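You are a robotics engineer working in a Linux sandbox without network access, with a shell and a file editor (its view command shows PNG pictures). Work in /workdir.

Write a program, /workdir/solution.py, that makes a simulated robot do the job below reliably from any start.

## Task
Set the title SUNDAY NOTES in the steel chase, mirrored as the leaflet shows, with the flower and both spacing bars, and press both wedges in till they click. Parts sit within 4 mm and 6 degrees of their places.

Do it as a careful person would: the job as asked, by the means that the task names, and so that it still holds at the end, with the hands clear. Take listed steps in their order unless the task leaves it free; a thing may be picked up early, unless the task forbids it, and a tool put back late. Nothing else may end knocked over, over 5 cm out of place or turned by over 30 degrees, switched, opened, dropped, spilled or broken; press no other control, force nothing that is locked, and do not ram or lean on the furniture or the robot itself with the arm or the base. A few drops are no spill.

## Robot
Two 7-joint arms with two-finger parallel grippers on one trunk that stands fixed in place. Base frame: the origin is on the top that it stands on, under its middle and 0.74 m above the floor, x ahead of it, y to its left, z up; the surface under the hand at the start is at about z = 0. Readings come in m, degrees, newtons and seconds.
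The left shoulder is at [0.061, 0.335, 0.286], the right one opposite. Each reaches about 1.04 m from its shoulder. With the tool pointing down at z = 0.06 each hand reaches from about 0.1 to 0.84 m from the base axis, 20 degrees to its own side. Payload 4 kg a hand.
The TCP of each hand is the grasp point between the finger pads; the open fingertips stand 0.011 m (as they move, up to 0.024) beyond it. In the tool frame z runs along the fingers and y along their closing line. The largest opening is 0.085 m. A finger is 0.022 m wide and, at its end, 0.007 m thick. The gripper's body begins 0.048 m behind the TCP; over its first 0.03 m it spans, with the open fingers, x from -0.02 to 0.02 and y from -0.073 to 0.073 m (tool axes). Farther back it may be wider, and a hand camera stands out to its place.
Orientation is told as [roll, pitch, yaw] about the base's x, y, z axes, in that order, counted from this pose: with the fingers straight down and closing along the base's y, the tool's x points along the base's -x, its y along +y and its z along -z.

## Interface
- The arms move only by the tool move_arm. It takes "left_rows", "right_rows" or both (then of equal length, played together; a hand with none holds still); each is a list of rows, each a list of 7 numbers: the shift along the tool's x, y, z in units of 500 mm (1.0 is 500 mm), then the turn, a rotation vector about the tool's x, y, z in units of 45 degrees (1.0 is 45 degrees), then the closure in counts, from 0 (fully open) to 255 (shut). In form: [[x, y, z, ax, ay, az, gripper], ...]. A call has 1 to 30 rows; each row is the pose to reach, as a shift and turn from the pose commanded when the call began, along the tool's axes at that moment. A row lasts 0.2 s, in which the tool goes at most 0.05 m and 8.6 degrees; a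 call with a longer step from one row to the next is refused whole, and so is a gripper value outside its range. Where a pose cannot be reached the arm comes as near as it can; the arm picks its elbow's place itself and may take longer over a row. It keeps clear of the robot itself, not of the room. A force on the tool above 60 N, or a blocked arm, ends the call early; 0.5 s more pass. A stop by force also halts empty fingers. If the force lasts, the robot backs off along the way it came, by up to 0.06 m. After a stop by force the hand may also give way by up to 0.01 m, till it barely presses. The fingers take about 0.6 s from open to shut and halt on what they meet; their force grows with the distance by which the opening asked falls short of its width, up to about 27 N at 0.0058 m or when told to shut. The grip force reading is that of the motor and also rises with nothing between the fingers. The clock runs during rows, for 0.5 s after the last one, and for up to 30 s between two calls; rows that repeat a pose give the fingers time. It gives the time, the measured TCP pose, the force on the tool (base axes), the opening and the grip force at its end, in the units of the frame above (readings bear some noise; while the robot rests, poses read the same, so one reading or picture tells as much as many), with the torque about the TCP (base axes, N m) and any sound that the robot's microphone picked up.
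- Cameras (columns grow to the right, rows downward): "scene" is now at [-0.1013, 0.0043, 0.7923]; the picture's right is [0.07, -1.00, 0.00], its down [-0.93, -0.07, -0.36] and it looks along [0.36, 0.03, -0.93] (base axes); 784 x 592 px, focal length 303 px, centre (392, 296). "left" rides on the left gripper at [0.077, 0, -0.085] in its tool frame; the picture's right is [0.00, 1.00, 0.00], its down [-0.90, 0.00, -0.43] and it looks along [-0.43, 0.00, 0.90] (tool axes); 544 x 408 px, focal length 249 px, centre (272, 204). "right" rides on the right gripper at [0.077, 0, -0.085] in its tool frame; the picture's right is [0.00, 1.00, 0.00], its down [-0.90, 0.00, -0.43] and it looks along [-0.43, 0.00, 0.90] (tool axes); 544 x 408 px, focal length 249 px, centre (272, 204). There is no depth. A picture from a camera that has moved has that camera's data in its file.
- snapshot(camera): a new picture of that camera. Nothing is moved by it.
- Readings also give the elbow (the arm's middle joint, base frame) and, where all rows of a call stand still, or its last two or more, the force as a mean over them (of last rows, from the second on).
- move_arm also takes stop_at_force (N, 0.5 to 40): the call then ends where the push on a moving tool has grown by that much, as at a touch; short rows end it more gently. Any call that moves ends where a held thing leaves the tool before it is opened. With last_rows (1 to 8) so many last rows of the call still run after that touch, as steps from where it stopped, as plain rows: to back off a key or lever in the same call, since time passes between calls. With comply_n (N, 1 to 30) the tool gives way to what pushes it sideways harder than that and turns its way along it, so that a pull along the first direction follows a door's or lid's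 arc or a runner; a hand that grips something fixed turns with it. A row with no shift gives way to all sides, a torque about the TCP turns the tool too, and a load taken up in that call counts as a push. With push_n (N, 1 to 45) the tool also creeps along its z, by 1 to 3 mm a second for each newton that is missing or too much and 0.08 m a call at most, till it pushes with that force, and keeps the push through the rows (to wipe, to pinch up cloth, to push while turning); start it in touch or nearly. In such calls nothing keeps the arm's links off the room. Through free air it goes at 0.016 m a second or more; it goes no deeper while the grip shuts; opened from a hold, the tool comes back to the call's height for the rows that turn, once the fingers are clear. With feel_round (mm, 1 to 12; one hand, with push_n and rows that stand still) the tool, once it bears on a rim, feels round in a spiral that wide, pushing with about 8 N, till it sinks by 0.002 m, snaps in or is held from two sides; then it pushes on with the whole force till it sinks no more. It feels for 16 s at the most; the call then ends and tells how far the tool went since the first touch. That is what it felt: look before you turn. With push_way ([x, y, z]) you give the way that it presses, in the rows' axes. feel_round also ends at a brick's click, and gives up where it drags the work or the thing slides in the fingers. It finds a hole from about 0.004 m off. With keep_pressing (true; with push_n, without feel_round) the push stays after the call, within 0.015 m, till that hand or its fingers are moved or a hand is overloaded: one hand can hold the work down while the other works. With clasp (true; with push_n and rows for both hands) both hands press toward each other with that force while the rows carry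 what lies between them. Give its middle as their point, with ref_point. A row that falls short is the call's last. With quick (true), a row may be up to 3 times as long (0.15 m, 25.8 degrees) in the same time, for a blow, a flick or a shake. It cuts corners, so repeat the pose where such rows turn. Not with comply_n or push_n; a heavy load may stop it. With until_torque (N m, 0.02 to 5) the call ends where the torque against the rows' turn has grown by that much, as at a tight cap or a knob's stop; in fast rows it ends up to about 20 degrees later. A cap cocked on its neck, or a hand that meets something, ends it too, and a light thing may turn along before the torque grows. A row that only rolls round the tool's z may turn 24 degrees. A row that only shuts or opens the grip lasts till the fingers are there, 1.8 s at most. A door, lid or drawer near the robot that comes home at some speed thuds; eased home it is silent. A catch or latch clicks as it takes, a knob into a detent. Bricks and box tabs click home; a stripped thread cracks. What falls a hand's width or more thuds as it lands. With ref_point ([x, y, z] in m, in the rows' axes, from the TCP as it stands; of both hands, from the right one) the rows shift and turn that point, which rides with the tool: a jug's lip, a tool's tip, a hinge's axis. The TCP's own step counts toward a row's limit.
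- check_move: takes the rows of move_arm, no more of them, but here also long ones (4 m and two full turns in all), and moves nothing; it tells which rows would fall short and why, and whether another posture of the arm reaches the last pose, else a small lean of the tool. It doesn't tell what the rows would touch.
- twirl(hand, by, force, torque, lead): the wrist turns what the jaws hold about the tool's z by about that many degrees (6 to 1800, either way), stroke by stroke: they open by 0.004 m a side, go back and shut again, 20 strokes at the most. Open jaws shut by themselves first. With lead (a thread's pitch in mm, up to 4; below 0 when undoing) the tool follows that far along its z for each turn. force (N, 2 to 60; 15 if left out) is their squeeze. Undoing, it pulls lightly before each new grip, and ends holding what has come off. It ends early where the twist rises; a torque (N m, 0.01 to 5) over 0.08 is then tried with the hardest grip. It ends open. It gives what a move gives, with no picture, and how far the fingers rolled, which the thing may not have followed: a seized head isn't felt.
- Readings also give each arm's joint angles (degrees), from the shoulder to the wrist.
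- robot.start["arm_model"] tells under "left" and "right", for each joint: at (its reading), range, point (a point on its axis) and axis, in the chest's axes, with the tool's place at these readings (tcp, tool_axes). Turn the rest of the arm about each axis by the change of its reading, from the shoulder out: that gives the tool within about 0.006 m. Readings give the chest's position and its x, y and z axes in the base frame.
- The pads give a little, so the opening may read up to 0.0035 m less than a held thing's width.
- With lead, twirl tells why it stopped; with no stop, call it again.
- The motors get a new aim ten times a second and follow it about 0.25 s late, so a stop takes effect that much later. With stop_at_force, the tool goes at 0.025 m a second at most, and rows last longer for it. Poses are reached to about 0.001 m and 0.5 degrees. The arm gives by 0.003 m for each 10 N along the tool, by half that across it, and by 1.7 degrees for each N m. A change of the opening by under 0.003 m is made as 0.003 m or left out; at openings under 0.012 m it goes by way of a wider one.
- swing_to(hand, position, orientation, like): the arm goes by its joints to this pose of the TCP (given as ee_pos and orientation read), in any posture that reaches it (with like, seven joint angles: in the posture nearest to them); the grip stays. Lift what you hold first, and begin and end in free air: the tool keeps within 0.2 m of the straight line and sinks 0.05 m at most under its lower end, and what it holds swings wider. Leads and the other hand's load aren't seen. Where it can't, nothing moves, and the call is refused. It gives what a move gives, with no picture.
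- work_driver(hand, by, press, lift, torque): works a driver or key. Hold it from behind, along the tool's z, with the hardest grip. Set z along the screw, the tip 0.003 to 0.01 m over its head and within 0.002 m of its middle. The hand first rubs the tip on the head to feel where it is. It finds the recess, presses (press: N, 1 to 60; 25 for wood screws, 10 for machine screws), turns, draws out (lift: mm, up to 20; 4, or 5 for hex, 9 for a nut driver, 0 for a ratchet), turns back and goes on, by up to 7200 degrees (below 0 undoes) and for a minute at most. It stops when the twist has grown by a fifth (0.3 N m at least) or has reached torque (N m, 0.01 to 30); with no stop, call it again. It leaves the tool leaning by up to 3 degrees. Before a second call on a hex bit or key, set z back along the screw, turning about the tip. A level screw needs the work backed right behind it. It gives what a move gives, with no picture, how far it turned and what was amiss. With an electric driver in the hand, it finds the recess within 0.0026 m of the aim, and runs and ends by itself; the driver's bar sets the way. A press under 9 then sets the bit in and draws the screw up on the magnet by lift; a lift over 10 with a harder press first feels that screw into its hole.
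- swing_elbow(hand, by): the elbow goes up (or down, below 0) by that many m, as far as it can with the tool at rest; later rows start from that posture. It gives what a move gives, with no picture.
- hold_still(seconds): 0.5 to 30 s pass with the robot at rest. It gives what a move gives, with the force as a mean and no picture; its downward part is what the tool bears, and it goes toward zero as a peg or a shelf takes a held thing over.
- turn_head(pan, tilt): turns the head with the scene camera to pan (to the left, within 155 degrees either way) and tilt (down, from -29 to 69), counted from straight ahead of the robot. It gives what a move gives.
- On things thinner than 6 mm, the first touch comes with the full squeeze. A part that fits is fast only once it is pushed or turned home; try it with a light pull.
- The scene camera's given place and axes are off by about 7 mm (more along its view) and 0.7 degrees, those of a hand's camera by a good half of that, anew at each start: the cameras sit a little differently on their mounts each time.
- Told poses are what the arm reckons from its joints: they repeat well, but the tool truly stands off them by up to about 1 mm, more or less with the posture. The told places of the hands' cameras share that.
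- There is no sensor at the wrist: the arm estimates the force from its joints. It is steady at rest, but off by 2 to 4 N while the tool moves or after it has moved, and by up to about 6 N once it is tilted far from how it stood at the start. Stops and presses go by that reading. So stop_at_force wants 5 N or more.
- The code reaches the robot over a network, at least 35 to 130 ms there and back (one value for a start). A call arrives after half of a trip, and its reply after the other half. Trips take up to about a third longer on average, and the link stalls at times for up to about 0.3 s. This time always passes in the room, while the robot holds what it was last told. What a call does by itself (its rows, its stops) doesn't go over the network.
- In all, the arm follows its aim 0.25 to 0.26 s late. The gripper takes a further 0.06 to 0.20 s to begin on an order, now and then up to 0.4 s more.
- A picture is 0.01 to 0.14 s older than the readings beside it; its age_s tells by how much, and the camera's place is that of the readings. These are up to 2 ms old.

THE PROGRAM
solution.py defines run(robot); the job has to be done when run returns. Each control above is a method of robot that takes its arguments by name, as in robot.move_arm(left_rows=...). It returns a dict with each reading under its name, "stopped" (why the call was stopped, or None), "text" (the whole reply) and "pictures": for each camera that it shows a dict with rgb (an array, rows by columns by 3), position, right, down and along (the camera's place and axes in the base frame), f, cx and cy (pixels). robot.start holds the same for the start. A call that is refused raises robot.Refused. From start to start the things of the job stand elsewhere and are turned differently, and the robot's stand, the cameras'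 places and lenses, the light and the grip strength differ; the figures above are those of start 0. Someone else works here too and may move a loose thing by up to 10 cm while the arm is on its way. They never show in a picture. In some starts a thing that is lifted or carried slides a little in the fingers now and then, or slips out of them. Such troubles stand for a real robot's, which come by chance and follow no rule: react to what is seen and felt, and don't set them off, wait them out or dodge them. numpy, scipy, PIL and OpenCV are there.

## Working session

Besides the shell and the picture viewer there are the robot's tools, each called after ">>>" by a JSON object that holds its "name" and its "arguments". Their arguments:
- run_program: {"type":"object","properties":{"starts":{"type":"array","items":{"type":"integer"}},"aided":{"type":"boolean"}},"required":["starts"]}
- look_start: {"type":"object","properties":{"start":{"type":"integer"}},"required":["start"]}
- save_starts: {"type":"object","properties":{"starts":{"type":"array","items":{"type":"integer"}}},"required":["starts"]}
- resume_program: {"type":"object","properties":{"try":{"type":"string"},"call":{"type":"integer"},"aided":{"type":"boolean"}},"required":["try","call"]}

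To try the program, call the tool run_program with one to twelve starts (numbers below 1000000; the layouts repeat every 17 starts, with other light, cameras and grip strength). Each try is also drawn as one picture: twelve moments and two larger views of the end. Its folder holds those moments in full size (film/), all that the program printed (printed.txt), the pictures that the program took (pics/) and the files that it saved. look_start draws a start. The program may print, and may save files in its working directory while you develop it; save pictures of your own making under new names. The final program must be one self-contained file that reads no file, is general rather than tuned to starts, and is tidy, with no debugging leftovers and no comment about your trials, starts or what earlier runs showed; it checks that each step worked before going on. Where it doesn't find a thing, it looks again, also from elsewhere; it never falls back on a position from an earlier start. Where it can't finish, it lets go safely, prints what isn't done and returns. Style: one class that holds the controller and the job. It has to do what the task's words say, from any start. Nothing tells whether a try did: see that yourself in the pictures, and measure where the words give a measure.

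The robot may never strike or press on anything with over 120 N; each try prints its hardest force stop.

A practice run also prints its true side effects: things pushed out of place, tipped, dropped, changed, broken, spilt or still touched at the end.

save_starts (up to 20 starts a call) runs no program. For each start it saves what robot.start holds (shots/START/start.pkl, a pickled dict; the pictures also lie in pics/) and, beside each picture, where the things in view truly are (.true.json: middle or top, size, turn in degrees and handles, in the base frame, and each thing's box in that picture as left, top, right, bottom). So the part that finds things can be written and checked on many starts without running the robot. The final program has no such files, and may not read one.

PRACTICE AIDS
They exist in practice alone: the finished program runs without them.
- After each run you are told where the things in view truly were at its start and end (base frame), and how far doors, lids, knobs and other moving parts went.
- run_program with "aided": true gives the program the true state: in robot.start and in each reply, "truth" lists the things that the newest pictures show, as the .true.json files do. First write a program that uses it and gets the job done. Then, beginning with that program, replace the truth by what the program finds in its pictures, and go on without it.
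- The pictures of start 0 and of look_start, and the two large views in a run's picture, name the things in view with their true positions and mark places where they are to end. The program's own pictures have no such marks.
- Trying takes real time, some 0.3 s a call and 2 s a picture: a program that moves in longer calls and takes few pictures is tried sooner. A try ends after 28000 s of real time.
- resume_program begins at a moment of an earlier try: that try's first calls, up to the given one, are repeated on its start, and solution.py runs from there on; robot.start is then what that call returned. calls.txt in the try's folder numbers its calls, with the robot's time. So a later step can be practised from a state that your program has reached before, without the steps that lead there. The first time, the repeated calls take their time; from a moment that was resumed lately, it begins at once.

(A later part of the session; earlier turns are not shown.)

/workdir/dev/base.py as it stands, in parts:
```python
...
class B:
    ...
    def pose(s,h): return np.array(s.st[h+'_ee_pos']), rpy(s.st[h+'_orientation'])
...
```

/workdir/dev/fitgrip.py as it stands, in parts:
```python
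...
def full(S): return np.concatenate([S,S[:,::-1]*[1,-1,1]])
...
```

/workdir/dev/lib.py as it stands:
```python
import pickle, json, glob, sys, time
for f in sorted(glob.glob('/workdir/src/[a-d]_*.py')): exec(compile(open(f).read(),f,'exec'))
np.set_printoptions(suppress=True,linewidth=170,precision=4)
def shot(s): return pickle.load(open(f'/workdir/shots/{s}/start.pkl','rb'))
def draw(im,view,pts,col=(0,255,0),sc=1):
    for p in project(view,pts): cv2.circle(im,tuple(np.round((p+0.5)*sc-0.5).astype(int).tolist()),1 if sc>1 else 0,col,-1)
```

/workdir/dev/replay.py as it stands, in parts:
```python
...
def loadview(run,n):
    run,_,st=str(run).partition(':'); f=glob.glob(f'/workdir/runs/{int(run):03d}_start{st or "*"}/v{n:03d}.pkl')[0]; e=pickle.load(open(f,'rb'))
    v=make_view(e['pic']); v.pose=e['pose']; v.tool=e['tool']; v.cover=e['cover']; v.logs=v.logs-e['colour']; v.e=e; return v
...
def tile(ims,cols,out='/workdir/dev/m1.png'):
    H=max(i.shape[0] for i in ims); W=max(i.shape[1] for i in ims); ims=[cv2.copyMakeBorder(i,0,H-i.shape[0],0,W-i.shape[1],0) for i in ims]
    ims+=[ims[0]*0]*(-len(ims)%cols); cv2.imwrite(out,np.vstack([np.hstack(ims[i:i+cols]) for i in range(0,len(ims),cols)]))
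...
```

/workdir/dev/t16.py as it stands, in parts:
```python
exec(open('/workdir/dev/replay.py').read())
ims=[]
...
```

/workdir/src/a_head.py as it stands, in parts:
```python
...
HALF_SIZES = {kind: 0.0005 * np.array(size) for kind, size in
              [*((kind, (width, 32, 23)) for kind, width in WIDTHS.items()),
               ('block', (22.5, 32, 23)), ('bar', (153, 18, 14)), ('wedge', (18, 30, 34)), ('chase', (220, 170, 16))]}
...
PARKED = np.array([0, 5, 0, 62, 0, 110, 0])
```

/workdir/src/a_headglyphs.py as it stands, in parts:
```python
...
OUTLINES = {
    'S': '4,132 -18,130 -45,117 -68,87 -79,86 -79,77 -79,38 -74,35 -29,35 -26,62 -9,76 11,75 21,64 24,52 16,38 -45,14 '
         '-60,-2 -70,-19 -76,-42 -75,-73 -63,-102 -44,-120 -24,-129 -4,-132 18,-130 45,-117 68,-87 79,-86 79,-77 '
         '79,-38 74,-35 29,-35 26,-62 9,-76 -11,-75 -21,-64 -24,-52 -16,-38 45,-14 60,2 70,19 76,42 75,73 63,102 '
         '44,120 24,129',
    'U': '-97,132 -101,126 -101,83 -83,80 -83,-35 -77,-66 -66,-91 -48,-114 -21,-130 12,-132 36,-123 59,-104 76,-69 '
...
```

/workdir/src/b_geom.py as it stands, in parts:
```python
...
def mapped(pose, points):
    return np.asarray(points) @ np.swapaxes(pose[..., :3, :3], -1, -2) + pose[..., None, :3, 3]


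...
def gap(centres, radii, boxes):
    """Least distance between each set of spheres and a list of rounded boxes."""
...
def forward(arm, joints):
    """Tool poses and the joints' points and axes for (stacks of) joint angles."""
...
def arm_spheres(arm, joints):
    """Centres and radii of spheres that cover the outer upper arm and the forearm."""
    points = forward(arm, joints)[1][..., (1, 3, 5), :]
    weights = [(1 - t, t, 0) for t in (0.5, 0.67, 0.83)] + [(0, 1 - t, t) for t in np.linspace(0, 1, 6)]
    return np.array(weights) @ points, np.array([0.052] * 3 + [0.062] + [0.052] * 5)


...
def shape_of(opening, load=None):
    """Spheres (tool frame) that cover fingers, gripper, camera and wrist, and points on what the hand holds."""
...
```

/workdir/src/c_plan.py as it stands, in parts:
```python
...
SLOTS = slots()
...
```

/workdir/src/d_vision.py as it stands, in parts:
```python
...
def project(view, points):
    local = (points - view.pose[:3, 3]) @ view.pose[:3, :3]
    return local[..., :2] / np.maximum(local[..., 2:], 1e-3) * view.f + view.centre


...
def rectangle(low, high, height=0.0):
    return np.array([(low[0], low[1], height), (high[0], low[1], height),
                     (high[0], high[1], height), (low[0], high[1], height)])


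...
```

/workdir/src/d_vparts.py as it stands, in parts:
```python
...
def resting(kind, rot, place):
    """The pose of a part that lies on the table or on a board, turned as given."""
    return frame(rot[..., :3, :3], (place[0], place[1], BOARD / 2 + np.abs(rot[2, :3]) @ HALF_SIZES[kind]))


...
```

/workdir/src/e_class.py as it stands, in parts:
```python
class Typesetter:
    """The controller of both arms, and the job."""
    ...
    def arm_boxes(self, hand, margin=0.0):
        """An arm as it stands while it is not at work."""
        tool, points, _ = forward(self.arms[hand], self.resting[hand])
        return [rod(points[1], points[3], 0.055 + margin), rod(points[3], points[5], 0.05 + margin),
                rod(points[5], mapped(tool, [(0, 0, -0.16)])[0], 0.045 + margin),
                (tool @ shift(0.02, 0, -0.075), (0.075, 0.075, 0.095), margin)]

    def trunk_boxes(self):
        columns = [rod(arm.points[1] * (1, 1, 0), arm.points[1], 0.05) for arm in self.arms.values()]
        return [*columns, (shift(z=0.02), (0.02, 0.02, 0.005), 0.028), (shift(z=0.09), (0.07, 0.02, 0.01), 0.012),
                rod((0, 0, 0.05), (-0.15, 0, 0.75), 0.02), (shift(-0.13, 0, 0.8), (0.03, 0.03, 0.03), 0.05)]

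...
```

View /workdir/dev/m1.png

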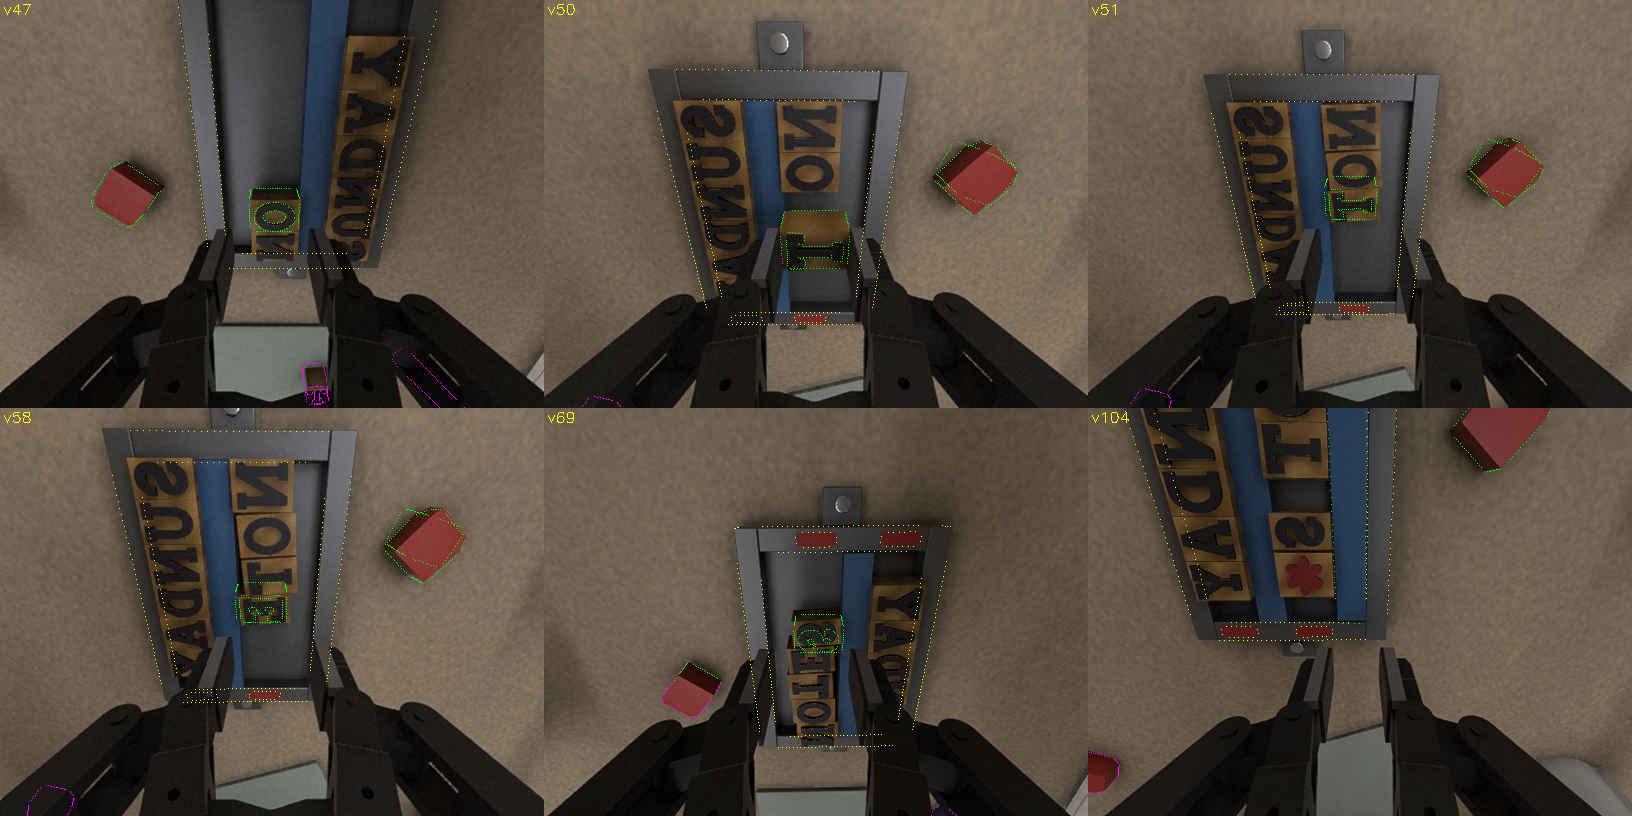

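```bash
cd /workdir && cat > dev/rel.py <<'EOF'
import sys,re,glob,numpy as np
np.set_printoptions(suppress=True,linewidth=200,precision=1)
def vecs(l): return [np.array(x.split(),float) for x in re.findall(r'\[([^\]]*)\]',l)]
R=[]
for f in sorted(sum([glob.glob(f'/workdir/runs/{a}*/trace.txt') for a in sys.argv[1:]],[])):
    for l in open(f):
        if ' take ' in l: tk=l.split(); lean=float(tk[tk.index('lean')+1]); hand=tk[3]
        if 'let go' in l: lg=vecs(l)
        if ' sits ' in l:
            k=l.split()[3]; v=vecs(l)
            if k!='bar': R.append((f.split('/')[-2],k,hand,lean,lg[0],lg[2],v[0],v[1]))
bad=[r for r in R if np.hypot(*r[6][:2])>1.7 or abs(r[7][2])>1.5]
print(len(R),len(bad))
for r in bad: print(*r)
A=np.array([[*r[4],*r[5],*r[6],r[7][2]] for r in R]); print(A.mean(0),A.std(0))
EOF
python dev/rel.py 019 020
```

```text
Traceback (most recent call last):
  File "/workdir/dev/rel.py", line 7, in <module>
    if ' take ' in l: tk=l.split(); lean=float(tk[tk.index('lean')+1]); hand=tk[3]
                                                  ~~~~~~~~^^^^^^^^
ValueError: 'lean' is not in list
```

```bash
cd /workdir && sed -i "s/if ' take ' in l:/if ' take ' in l and 'lean' in l:/" dev/rel.py && python dev/rel.py 019 020
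```

```text
96 8
019_start4 T right 0.0 [0.1 0.3 1.6] [-1.1 -0.7  0.9] [-1.5 -0.4 -0.1] [0.1 0.7 2.7]
020_start0 T left 0.0 [-0.4  0.5  1.1] [-2.5 -0.9 -0.8] [-2.4 -1.4 -0.4] [0.1 0.6 4.5]
020_start0 E left 0.0 [-0.1  0.8  0.9] [-2.7  0.5  0.7] [-2.1 -1.3 -0.3] [ 0.2 -0.4  3.1]
020_start0 S right 6.0 [1.  0.5 0.8] [-0.9  0.   1.3] [-4.  -0.7  1.2] [ 0.  -1.4  2. ]
020_start0 S right 18.0 [0.5 0.4 0.7] [-2.6 -1.1  0.8] [-0.5 -0.8  0.8] [-0.4 -0.6  2.6]
020_start0 S right 5.0 [ 0.9 -0.1  1.2] [ 0.1 -0.9 -0.3] [ 3.6 -0.1 -0.5] [ 0.4  0.  -0.7]
020_start0 S right 20.0 [ 0.8 -0.1  1.3] [-2.5 -1.7  0.5] [ 1.8 -0.2 -0.3] [ 0.4 -0.2 -0.2]
020_start0 * right 21.0 [ 1.2 -0.   1. ] [-1.1  0.5  1. ] [ 1.8  0.3 -0.2] [-0.  -0.3 -0.3]
[ 0.4 -0.   0.9 -1.7 -1.7  0.7 -0.1 -0.2 -0.3  0.1] [0.7 0.4 0.4 1.9 1.5 1.2 0.9 0.3 0.5 0.8]
```

```bash
cd /workdir && cat > dev/top.py <<'EOF'
# top.py RUN:START v...  : pictures rectified to the plane of the letters' faces, with the slots drawn
exec(open('/workdir/dev/replay.py').read())
def top(v,z=0.0248,sc=2600):
    xs=np.arange(-0.1,0.1,1/sc); ys=np.arange(0.07,-0.07,-1/sc)
    P=np.stack([*np.meshgrid(xs,ys),np.full((len(ys),len(xs)),z)],-1)
    px=np.float32(project(v,mapped(v.e['chase'],P.reshape(-1,3)))).reshape(len(ys),len(xs),2)
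    im=cv2.remap(v.e['pic']['rgb'][...,::-1].copy(),px,None,cv2.INTER_CUBIC); im=np.uint8(255*(im/255)**0.7)
    for k,s in SLOTS:
        if k in OUTLINES:
            c=mapped(s,rectangle(-HALF_SIZES[k],HALF_SIZES[k]))[:,:2]
            cv2.polylines(im,[np.int32(np.c_[(c[:,0]+0.1)*sc,(0.07-c[:,1])*sc]*16)],True,(0,255,0),1,shift=4)
    return im
ims=[]
for n in sys.argv[2:]:
    im=top(loadview(sys.argv[1],int(n))); cv2.putText(im,'v'+n,(3,14),0,0.5,(0,255,255)); ims.append(im)
tile(ims,min(3,len(ims)))
EOF
python dev/top.py 20:0 50 51 57 58 68 69; sed -n '126,133p' runs/020_start0/trace.txt
```

```text
 420 take S right [141.7  69.2  11.3] SET lean 6 cost 0.3
 420   v66: wedge wedge * bar S
 426   taken True v67 [375.  -91.7  10.5] tilt 0.0 width 31.9
 429   v68 load moved [-0.2  0.2  0.4] [-0.3 -1.8  0.2]
 429   v68 chase [-0.2  0.3 -0.1] 0.17
 437   let go [1.  0.5 0.8] [ 0.3 -0.2 -0. ] force [-0.9  0.   1.3]
 438   v69 sits S False [-4.  -0.7  1.2] [ 0.  -1.4  2. ] 0.66 0.58
 438 TROUBLE RuntimeError: the S does not sit in its place ['advance', 'set_part']
```

View /workdir/dev/m1.png

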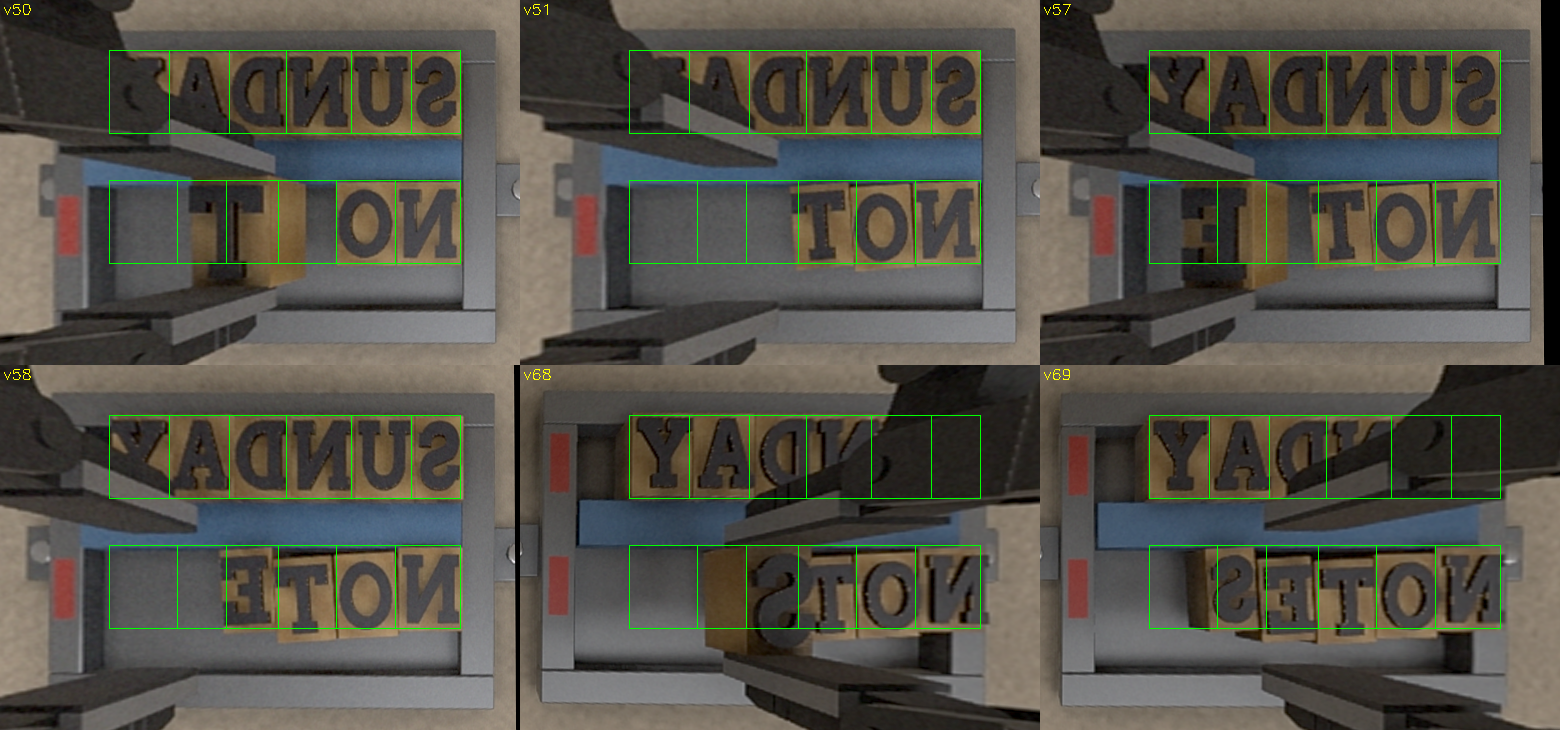

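```bash
cd /workdir && tail -n +50 runs/020_start3/trace.txt | grep -v 'load moved\|chase \[' | cut -c1-140 | head -32; echo; grep -v 'load moved\|chase \[' runs/020_start6/trace.txt | sed -n '22,75p' | cut -c1-270
```

```text
 172   v26: wedge wedge? * O A E S Y bar? bar? T block?
 179   taken True v27 [341.4  70.5  12.1] tilt 0.0 width 32.1
 194   let go [ 0.5 -0.2  0.8] [-0.  -0.3  0.1] force [-2.3  1.3  2.1]
 195   v29 sits A True [ 0.4 -0.3 -0.6] [0.3 0.1 0.4] 0.97 0.89
 202   swing  right 5 s
 209 take Y left [183.6 -15.6  14.6] SET lean 0 cost 1.6
 209   v30: wedge wedge * O E S Y bar? bar? T block?
 211   taken False v31 [ 289.5 -231.4   14.2] tilt 0.1 width 48.3
 211 examine Y [180.6 -15.5  14.2] 0
 215   v32: wedge wedge * O E S bar? bar? T block?
 215 examine block [-212.8  124.9   18.5] 0
 220   v33: wedge wedge * O E S bar? bar? T
 227   swing  left 5 s
 227   v34: wedge wedge * O E S bar? bar? T block?
 227 examine block [276.   12.   18.5] 0
 235   v35: wedge wedge * O E S bar? bar? T Y block?
 238 take Y left [276.7  10.6  15.3] SET lean 1 cost 0.6
 238   v36: wedge wedge * O E S bar? bar? T Y N
 246   taken True v37 [ 315.3 -327.8   16.4] tilt 0.0 width 32.1
 249    ! move_arm stopped in row 9 (left hand): the held thing left the tool; the comman 
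 249 TROUBLE RuntimeError: stopped in row 9 (left hand): the held thing left the tool; the commanded po ['advance', 'set_part', 'travel', 's
 251 examine Y [80.2 21.4 14. ] 0
 254   v38: wedge wedge * O E S bar? bar? T N Y
 258 take Y left [130.6  19.3  11.8] SET lean 4 cost 0.4
 258   v39: wedge wedge * O E S bar bar? T N Y
 264   taken True v40 [ 324.2 -180.5   12.1] tilt 0.0 width 32.1
 276   let go [0.6 0.2 0.8] [-0.   0.   0.3] force [-2.4 -1.8 -1.3]
 277   v42 sits Y True [-0.3  0.2 -0.4] [-0.  -0.1  0.2] 0.92 0.90
 277 TROUBLE RuntimeError: no hand can take the bar ['advance']
 281 TROUBLE RuntimeError: no hand can take the bar ['advance']
 286 TROUBLE RuntimeError: no hand can take the bar ['advance']
 290 TROUBLE RuntimeError: no hand can take the bar ['advance']

 110   v15: wedge wedge block? block? S block? T N block? bar? bar? block? block? E
 116   taken True v16 [262.4 357.9  17.4] tilt 0.0 width 31.9
 132   let go [0.6 0.4 0.6] [0.2 0.1 0.1] force [-0.6 -0.9  2.9]
 133   v18 sits N True [-0.1 -0.3 -0.6] [-0.1 -1.  -0.4] 0.9 0.77
 133 examine block [282.9  10.9  17.2] 0
 139   v19: wedge wedge block? block? S block? T O bar? bar? block? block? E
 139 examine block [300.6 274.1  12.3] 0
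 144   v20: wedge wedge Y block? S block? T O bar? bar? block? block? E
 144 examine block [ 362.8 -133.2   12.4] 0
 150   swing  right 4 s
 158   v21: wedge wedge Y * S N T O bar? bar? block? block? E
 158 examine block [-303.3 -204.4   12.7] 0
 166   v22: wedge wedge Y * S N T O bar? bar? A block? E
 166 examine block [-332.6 -106.3   11.2] 0
 170   v23: wedge wedge Y * S N T O bar? bar? A block E
 175 take block left [-332.1 -107.5    9.8] MOVE lean 45 cost 1.8
 175   v24: wedge wedge Y * S N T O bar? bar? A block E
 182   taken True v25 [202.4 483.1  12.5] tilt 12.5 width 23.6
     short: [ 6.5  0.  -6.6] [  2.4  90.8 -85.1  90.5  45.   84.7  91.8] [-0.4  2.8 21.7] []
 188 TROUBLE RuntimeError: the arm fell short ['advance', 'put_aside', 'put_aside', 'go']
     short: [-6.1  0.3  7. ] [  2.4  88.5 -86.   91.2  43.7  84.9  90.6] [-0.1 -1.5 -0.8] []
     short: [ 6.  -0.3 -6.7] [  2.6  90.9 -85.2  90.2  45.1  84.9  91.9] [-2.6  3.1 22.2] []
 193 TROUBLE RuntimeError: the arm fell short ['recover', 'put_aside', 'put_aside', 'go']
     short: [-5.7 -0.1  7.1] [  2.6  88.7 -86.1  90.9  43.6  85.1  90.7] [ 0.1 -0.9 -1. ] []
     short: [ 6.3 -0.4 -5.9] [  2.5  90.8 -85.   90.5  45.1  84.6  91.8] [-2.1  0.2 19.5] []
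 197 TROUBLE RuntimeError: the arm fell short ['recover', 'put_aside', 'put_aside', 'go']
     short: [-6.4  0.5  5.5] [  2.5  88.6 -86.   90.8  43.4  85.2  90.8] [-0.5 -1.  -1.6] []
     short: [ 6.   0.1 -5.9] [  2.5  90.8 -85.   90.4  45.   84.7  91.8] [ 0.4  2.2 20.5] []
 202 TROUBLE RuntimeError: the arm fell short ['recover', 'put_aside', 'put_aside', 'go']
     short: [-5.8  0.2  6.5] [  2.5  88.4 -86.   91.2  43.6  85.   90.6] [ 1.2 -1.  -1.2] []
     short: [ 5.5 -1.1 -5.4] [  2.7  90.7 -84.9  90.5  45.2  84.5  91.7] [-0.6  1.9 19.2] []
 206 TROUBLE RuntimeError: the arm fell short ['recover', 'put_aside', 'put_aside', 'go']
     short: [-5.4  1.3  5.1] [  2.5  88.3 -86.   91.   43.4  85.1  90.7] [ 1.3 -0.6 -1. ] []
     short: [ 5.1 -0.8 -5.4] [  2.6  90.9 -84.9  90.2  45.   84.6  92. ] [-0.4  1.5 19.9] []
 210 TROUBLE RuntimeError: the arm fell short ['recover', 'put_aside', 'put_aside', 'go']
     short: [-5.   1.2  5.5] [  2.4  88.4 -86.   90.9  43.2  85.2  90.9] [ 0.2  0.1 -1. ] []
     short: [ 5.5 -0.2 -4.2] [  2.4  90.7 -84.7  90.7  45.1  84.1  91.6] [-2.   1.7 17.3] []
 214 TROUBLE RuntimeError: the arm fell short ['recover', 'put_aside', 'put_aside', 'go']
     short: [-5.4  0.5  4.8] [  2.3  88.7 -86.6  91.3  43.8  85.2  89.9] [ 0.5 -0.8 -2. ] []
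     short: [ 5.2 -1.2 -3.8] [  2.8  90.7 -84.6  90.5  45.   84.3  92. ] [-1.2  1.5 17.4] []
 219 TROUBLE RuntimeError: the arm fell short ['recover', 'put_aside', 'put_aside', 'go']
     short: [-4.7  0.9  3.6] [  2.6  88.6 -86.7  90.9  43.7  85.6  90.3] [-0.6 -1.2 -0.4] []
     short: [ 4.1 -0.4 -4.3] [  2.7  90.7 -84.6  90.4  45.1  84.4  92.1] [-1.5  0.3 14.3] []
 223 TROUBLE RuntimeError: the arm fell short ['recover', 'put_aside', 'put_aside', 'go']
     short: [-4.3  0.6  4.6] [  2.5  88.7 -86.7  90.9  43.7  85.7  90.3] [-0.1 -0.4 -1.2] []
     short: [ 4.5 -0.1 -3.8] [  2.3  90.8 -84.6  90.9  45.3  83.9  91.9] [-1.5  2.4 13.1] []
 228 TROUBLE RuntimeError: the arm fell short ['recover', 'put_aside', 'put_aside', 'go']
     short: [-4.4 -0.3  3.6] [  2.1  88.8 -86.8  91.2  43.7  85.2  90.3] [-0.7 -0.7 -1.6] []
     short: [ 4.5  0.1 -3.4] [  2.7  90.7 -84.5  90.6  45.2  84.3  92.1] [-0.6  1.8 13.5] []
 232 TROUBLE RuntimeError: the arm fell short ['recover', 'put_aside', 'put_aside', 'go']
     short: [-4.1  0.4  4.1] [  2.6  88.4 -86.5  91.   43.5  85.6  90.2] [ 0.5  0.3 -1.5] []
     short: [ 3.9 -0.3 -3.4] [  2.4  90.9 -84.6  90.6  45.3  84.1  91.9] [-2.  -0.4 12.2] []
 237 TROUBLE RuntimeError: the arm fell short ['recover', 'put_aside', 'put_aside', 'go']
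     short: [-4.1  0.4  3. ] [  2.4  88.7 -86.8  91.   43.6  85.6  90.1] [-1.4  0.5 -1.7] []
```

```bash
cd /workdir && grep -v 'load moved\|chase \[' runs/020_start6/trace.txt | sed -n '1,12p' | cut -c1-170; cat > dev/pl.py <<'EOF'
# pl.py RUN:START v... : the parts as believed before each picture
exec(open('/workdir/dev/replay.py').read())
for n in sys.argv[2:]:
    e=loadview(sys.argv[1],int(n)).e
    print('v'+n,e['camera'],'; '.join('%s%s %s%s'%(p.kind,'' if p.sure else '?',' '.join('%.0f'%x for x in (inv(e['chase'])@p.pose)[:3,3]*1e3),'' if p.pose[2,2]>0.99 else ' up%.2f'%p.pose[2,2]) for p in e['parts']))
EOF
python dev/pl.py 20:6 25; python dev/pl.py 20:3 42;  python dev/replay.py 20:6 24 25 26
```

```text
   4   swing  left 4 s
   9   swing  right 5 s
  25   swing  left 6 s
  29   v1: wedge? wedge? block? block? block? block? block? block? block? block? block? block? bar? bar?
  29   v3: wedge? wedge? block? block? U S block? T N block? S E bar? bar? block? block?
  29   v4: wedge wedge block? block? U S block? T N block? S E bar? bar? block? block?
  36 take E right [-8.8 -5.3 12.5] MOVE lean 0 cost 0.3
  36   v5: wedge wedge block? block? U S block? T N block? S E bar? bar? block? block?
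  43   taken True v6 [298.5 158.6  16.8] tilt 0.0 width 20.1
  52   put aside [140.  -70.   11.5]
  55 take S right [  96.5 -167.2   11.1] SET lean 3 cost 0.4
  55   v7: wedge wedge block? block? U S block? T N block? S bar? bar? block? block? E
v25 left wedge -61 99 9 up-0.00; wedge 50 123 9 up-0.00; Y 298 277 11; * 276 -151 9; S -166 -121 10; N 361 -133 9; T 28 -169 11; O 286 15 14; bar? 406 128 7 up0.99; bar? -297 214 10 up0.00; A -309 -207 11; block -332 -107 10 up-0.03; E 142 -69 10
v42 left wedge -165 138 9 up0.00; wedge 161 -106 9 up-0.00; * 351 90 13 up0.99; O 396 160 11; E -104 113 10; S 275 196 11; bar 91 155 7 up0.98; bar? -367 150 9; T -176 -33 12; N 410 -151 10; Y? -46 35 16
```

View /workdir/dev/m1.png

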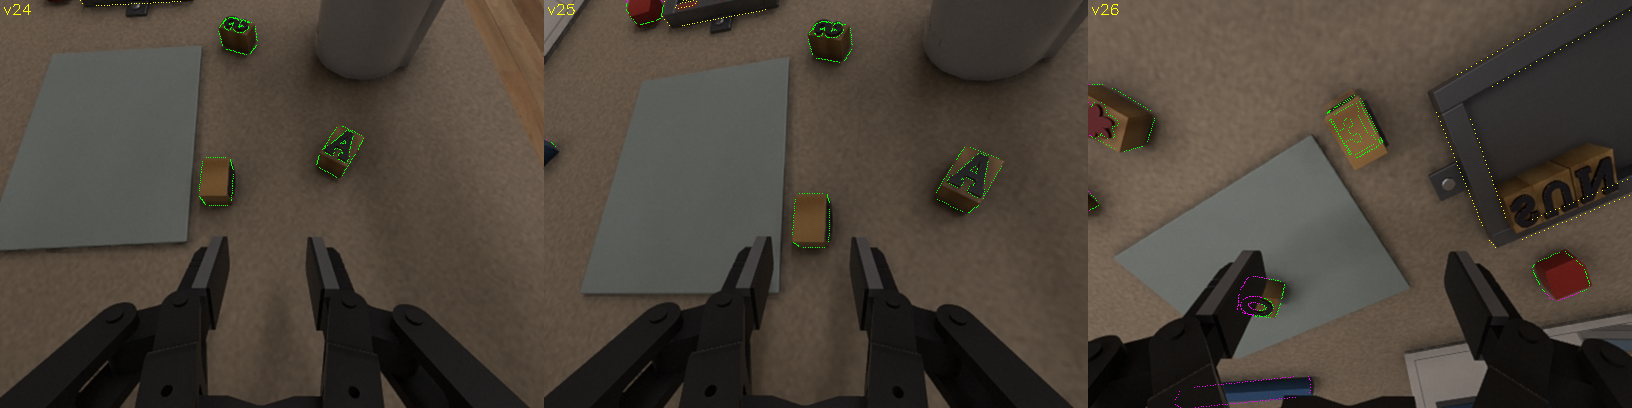

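```bash
cd /workdir && cat > dev/t18.py <<'EOF'
exec(open('/workdir/dev/replay.py').read())
exec(open('/workdir/src/e_class.py').read()+open('/workdir/src/f_see.py').read())
st=shot(8); d=Typesetter(Record(start=st)); arm=d.arms['right']
for q in ([69.8,54.9,-18.3,64.4,11.4,55.,-97.7],[72.,57.7,-16.9,57.4,12.2,62.5,-97.9],[70.5,56.9,-19.3,59.5,13.5,60.6,-98.5]):
    q=np.array(q); T=forward(arm,q)[0]; sh=shape_of(0.048); C=mapped(T,sh.centres)
    g=np.array([[gap(C[i:i+1],sh.radii[i:i+1],[b]) for b in d.trunk_boxes()] for i in range(len(C))])
    i,j=np.unravel_index(g.argmin(),g.shape); print(T[:3,3].round(3),'gap',g.min().round(4),sh.centres[i],sh.radii[i],j,'arm',gap(*arm_spheres(arm,q),d.trunk_boxes()).round(3))
    d.resting['left']=PARKED+0.0; print('  to parked left',gap(C,sh.radii,d.arm_boxes('left')).round(3),gap(*arm_spheres(arm,q),d.arm_boxes('left')).round(3))
EOF
python dev/t18.py; sed -n '110,140p' runs/020_start8/trace.txt | grep -E 'take|aside' | cut -c1-120; grep -h 'sits bar' runs/019*/trace.txt runs/020*/trace.txt | cut -c1-80
```

```text
[0.163 0.316 0.084] gap 0.0087 [-0.038 -0.014 -0.09 ] 0.018 0 arm 0.073
  to parked left 0.025 0.026
[0.167 0.319 0.082] gap 0.0085 [-0.038  0.014 -0.09 ] 0.018 0 arm 0.063
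  to parked left 0.014 0.012
[0.164 0.318 0.085] gap 0.0078 [-0.038 -0.014 -0.09 ] 0.018 0 arm 0.068
  to parked left 0.017 0.016
 390 take S right [-277.7  -96.2   11.8] SET lean 16 cost 2.2
 393 TROUBLE RuntimeError: the arm fell short ['advance', 'take', 'take', 'go']
 404 take S right [-277.2  -96.8   12.1] SET lean 10 cost 1.9
 407 TROUBLE RuntimeError: the arm fell short ['advance', 'take', 'take', 'go']
 425 take S right [-277.2  -96.    12.8] SET lean 16 cost 5.2
 428 TROUBLE RuntimeError: the arm fell short ['advance', 'take', 'take', 'go']
 478 take S left [-274.1  -94.6   11.7] MOVE lean 40 cost 2.8
 484   taken True v73 [160.7 325.4  14.1] tilt 20.5 width 32.4
 492   put aside [-175.    35.    11.5]
 494 take S left [-175.    35.    11.5] SET lean 20 cost 1.6
 293   v41 sits bar True [-0.4 -0.7  0.1] [0.  0.3 0.1] 1.0 
 594   v77 sits bar True [-0. -0.  0.] [ 0.   0.2 -0.1] 0.62 
 278   v38 sits bar True [ 0.7 -0.4  0.1] [-0.2  0.1 -0.2] 1.0 
 554   v78 sits bar True [ 1.2 -0.5  0. ] [-0.  -0.1 -0.8] 0.71 
 302   v42 sits bar True [ 0.4 -0.   0.3] [ 0.2  0.7 -0.2] 0.95 
 556   v78 sits bar True [0.3 0.1 0.1] [0.1 0.4 0.1] 0.76 
 216   v36 sits bar True [-0.3 -0.6  0.2] [ 0.   0.  -0.2] 1.0 
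 676   v104 sits bar True [ 0.4 -0.8  0.2] [0.2 0.3 0.2] 0.55 
 214   v34 sits bar True [-0.2 -0.   0.2] [ 0.2 -0.  -0.1] 0.98 
 472   v70 sits bar True [-0.3 -1.2  0. ] [ 0.   0.  -0.2] 0.58 
 304   v43 sits bar True [-0.  -0.4  0.2] [ 0.1  0.1 -0.2] 1.0 
 559   v74 sits bar True [ 0.3 -0.8  0.2] [ 0.1  0.2 -0.7] 0.61 
 281   v41 sits bar True [-0.3 -0.4  0.1] [ 0.   0.2 -0.1] 1.0 
 570   v86 sits bar True [ 0.  -0.4  0.3] [-0.1  0.4 -0.2] 0.98 
```

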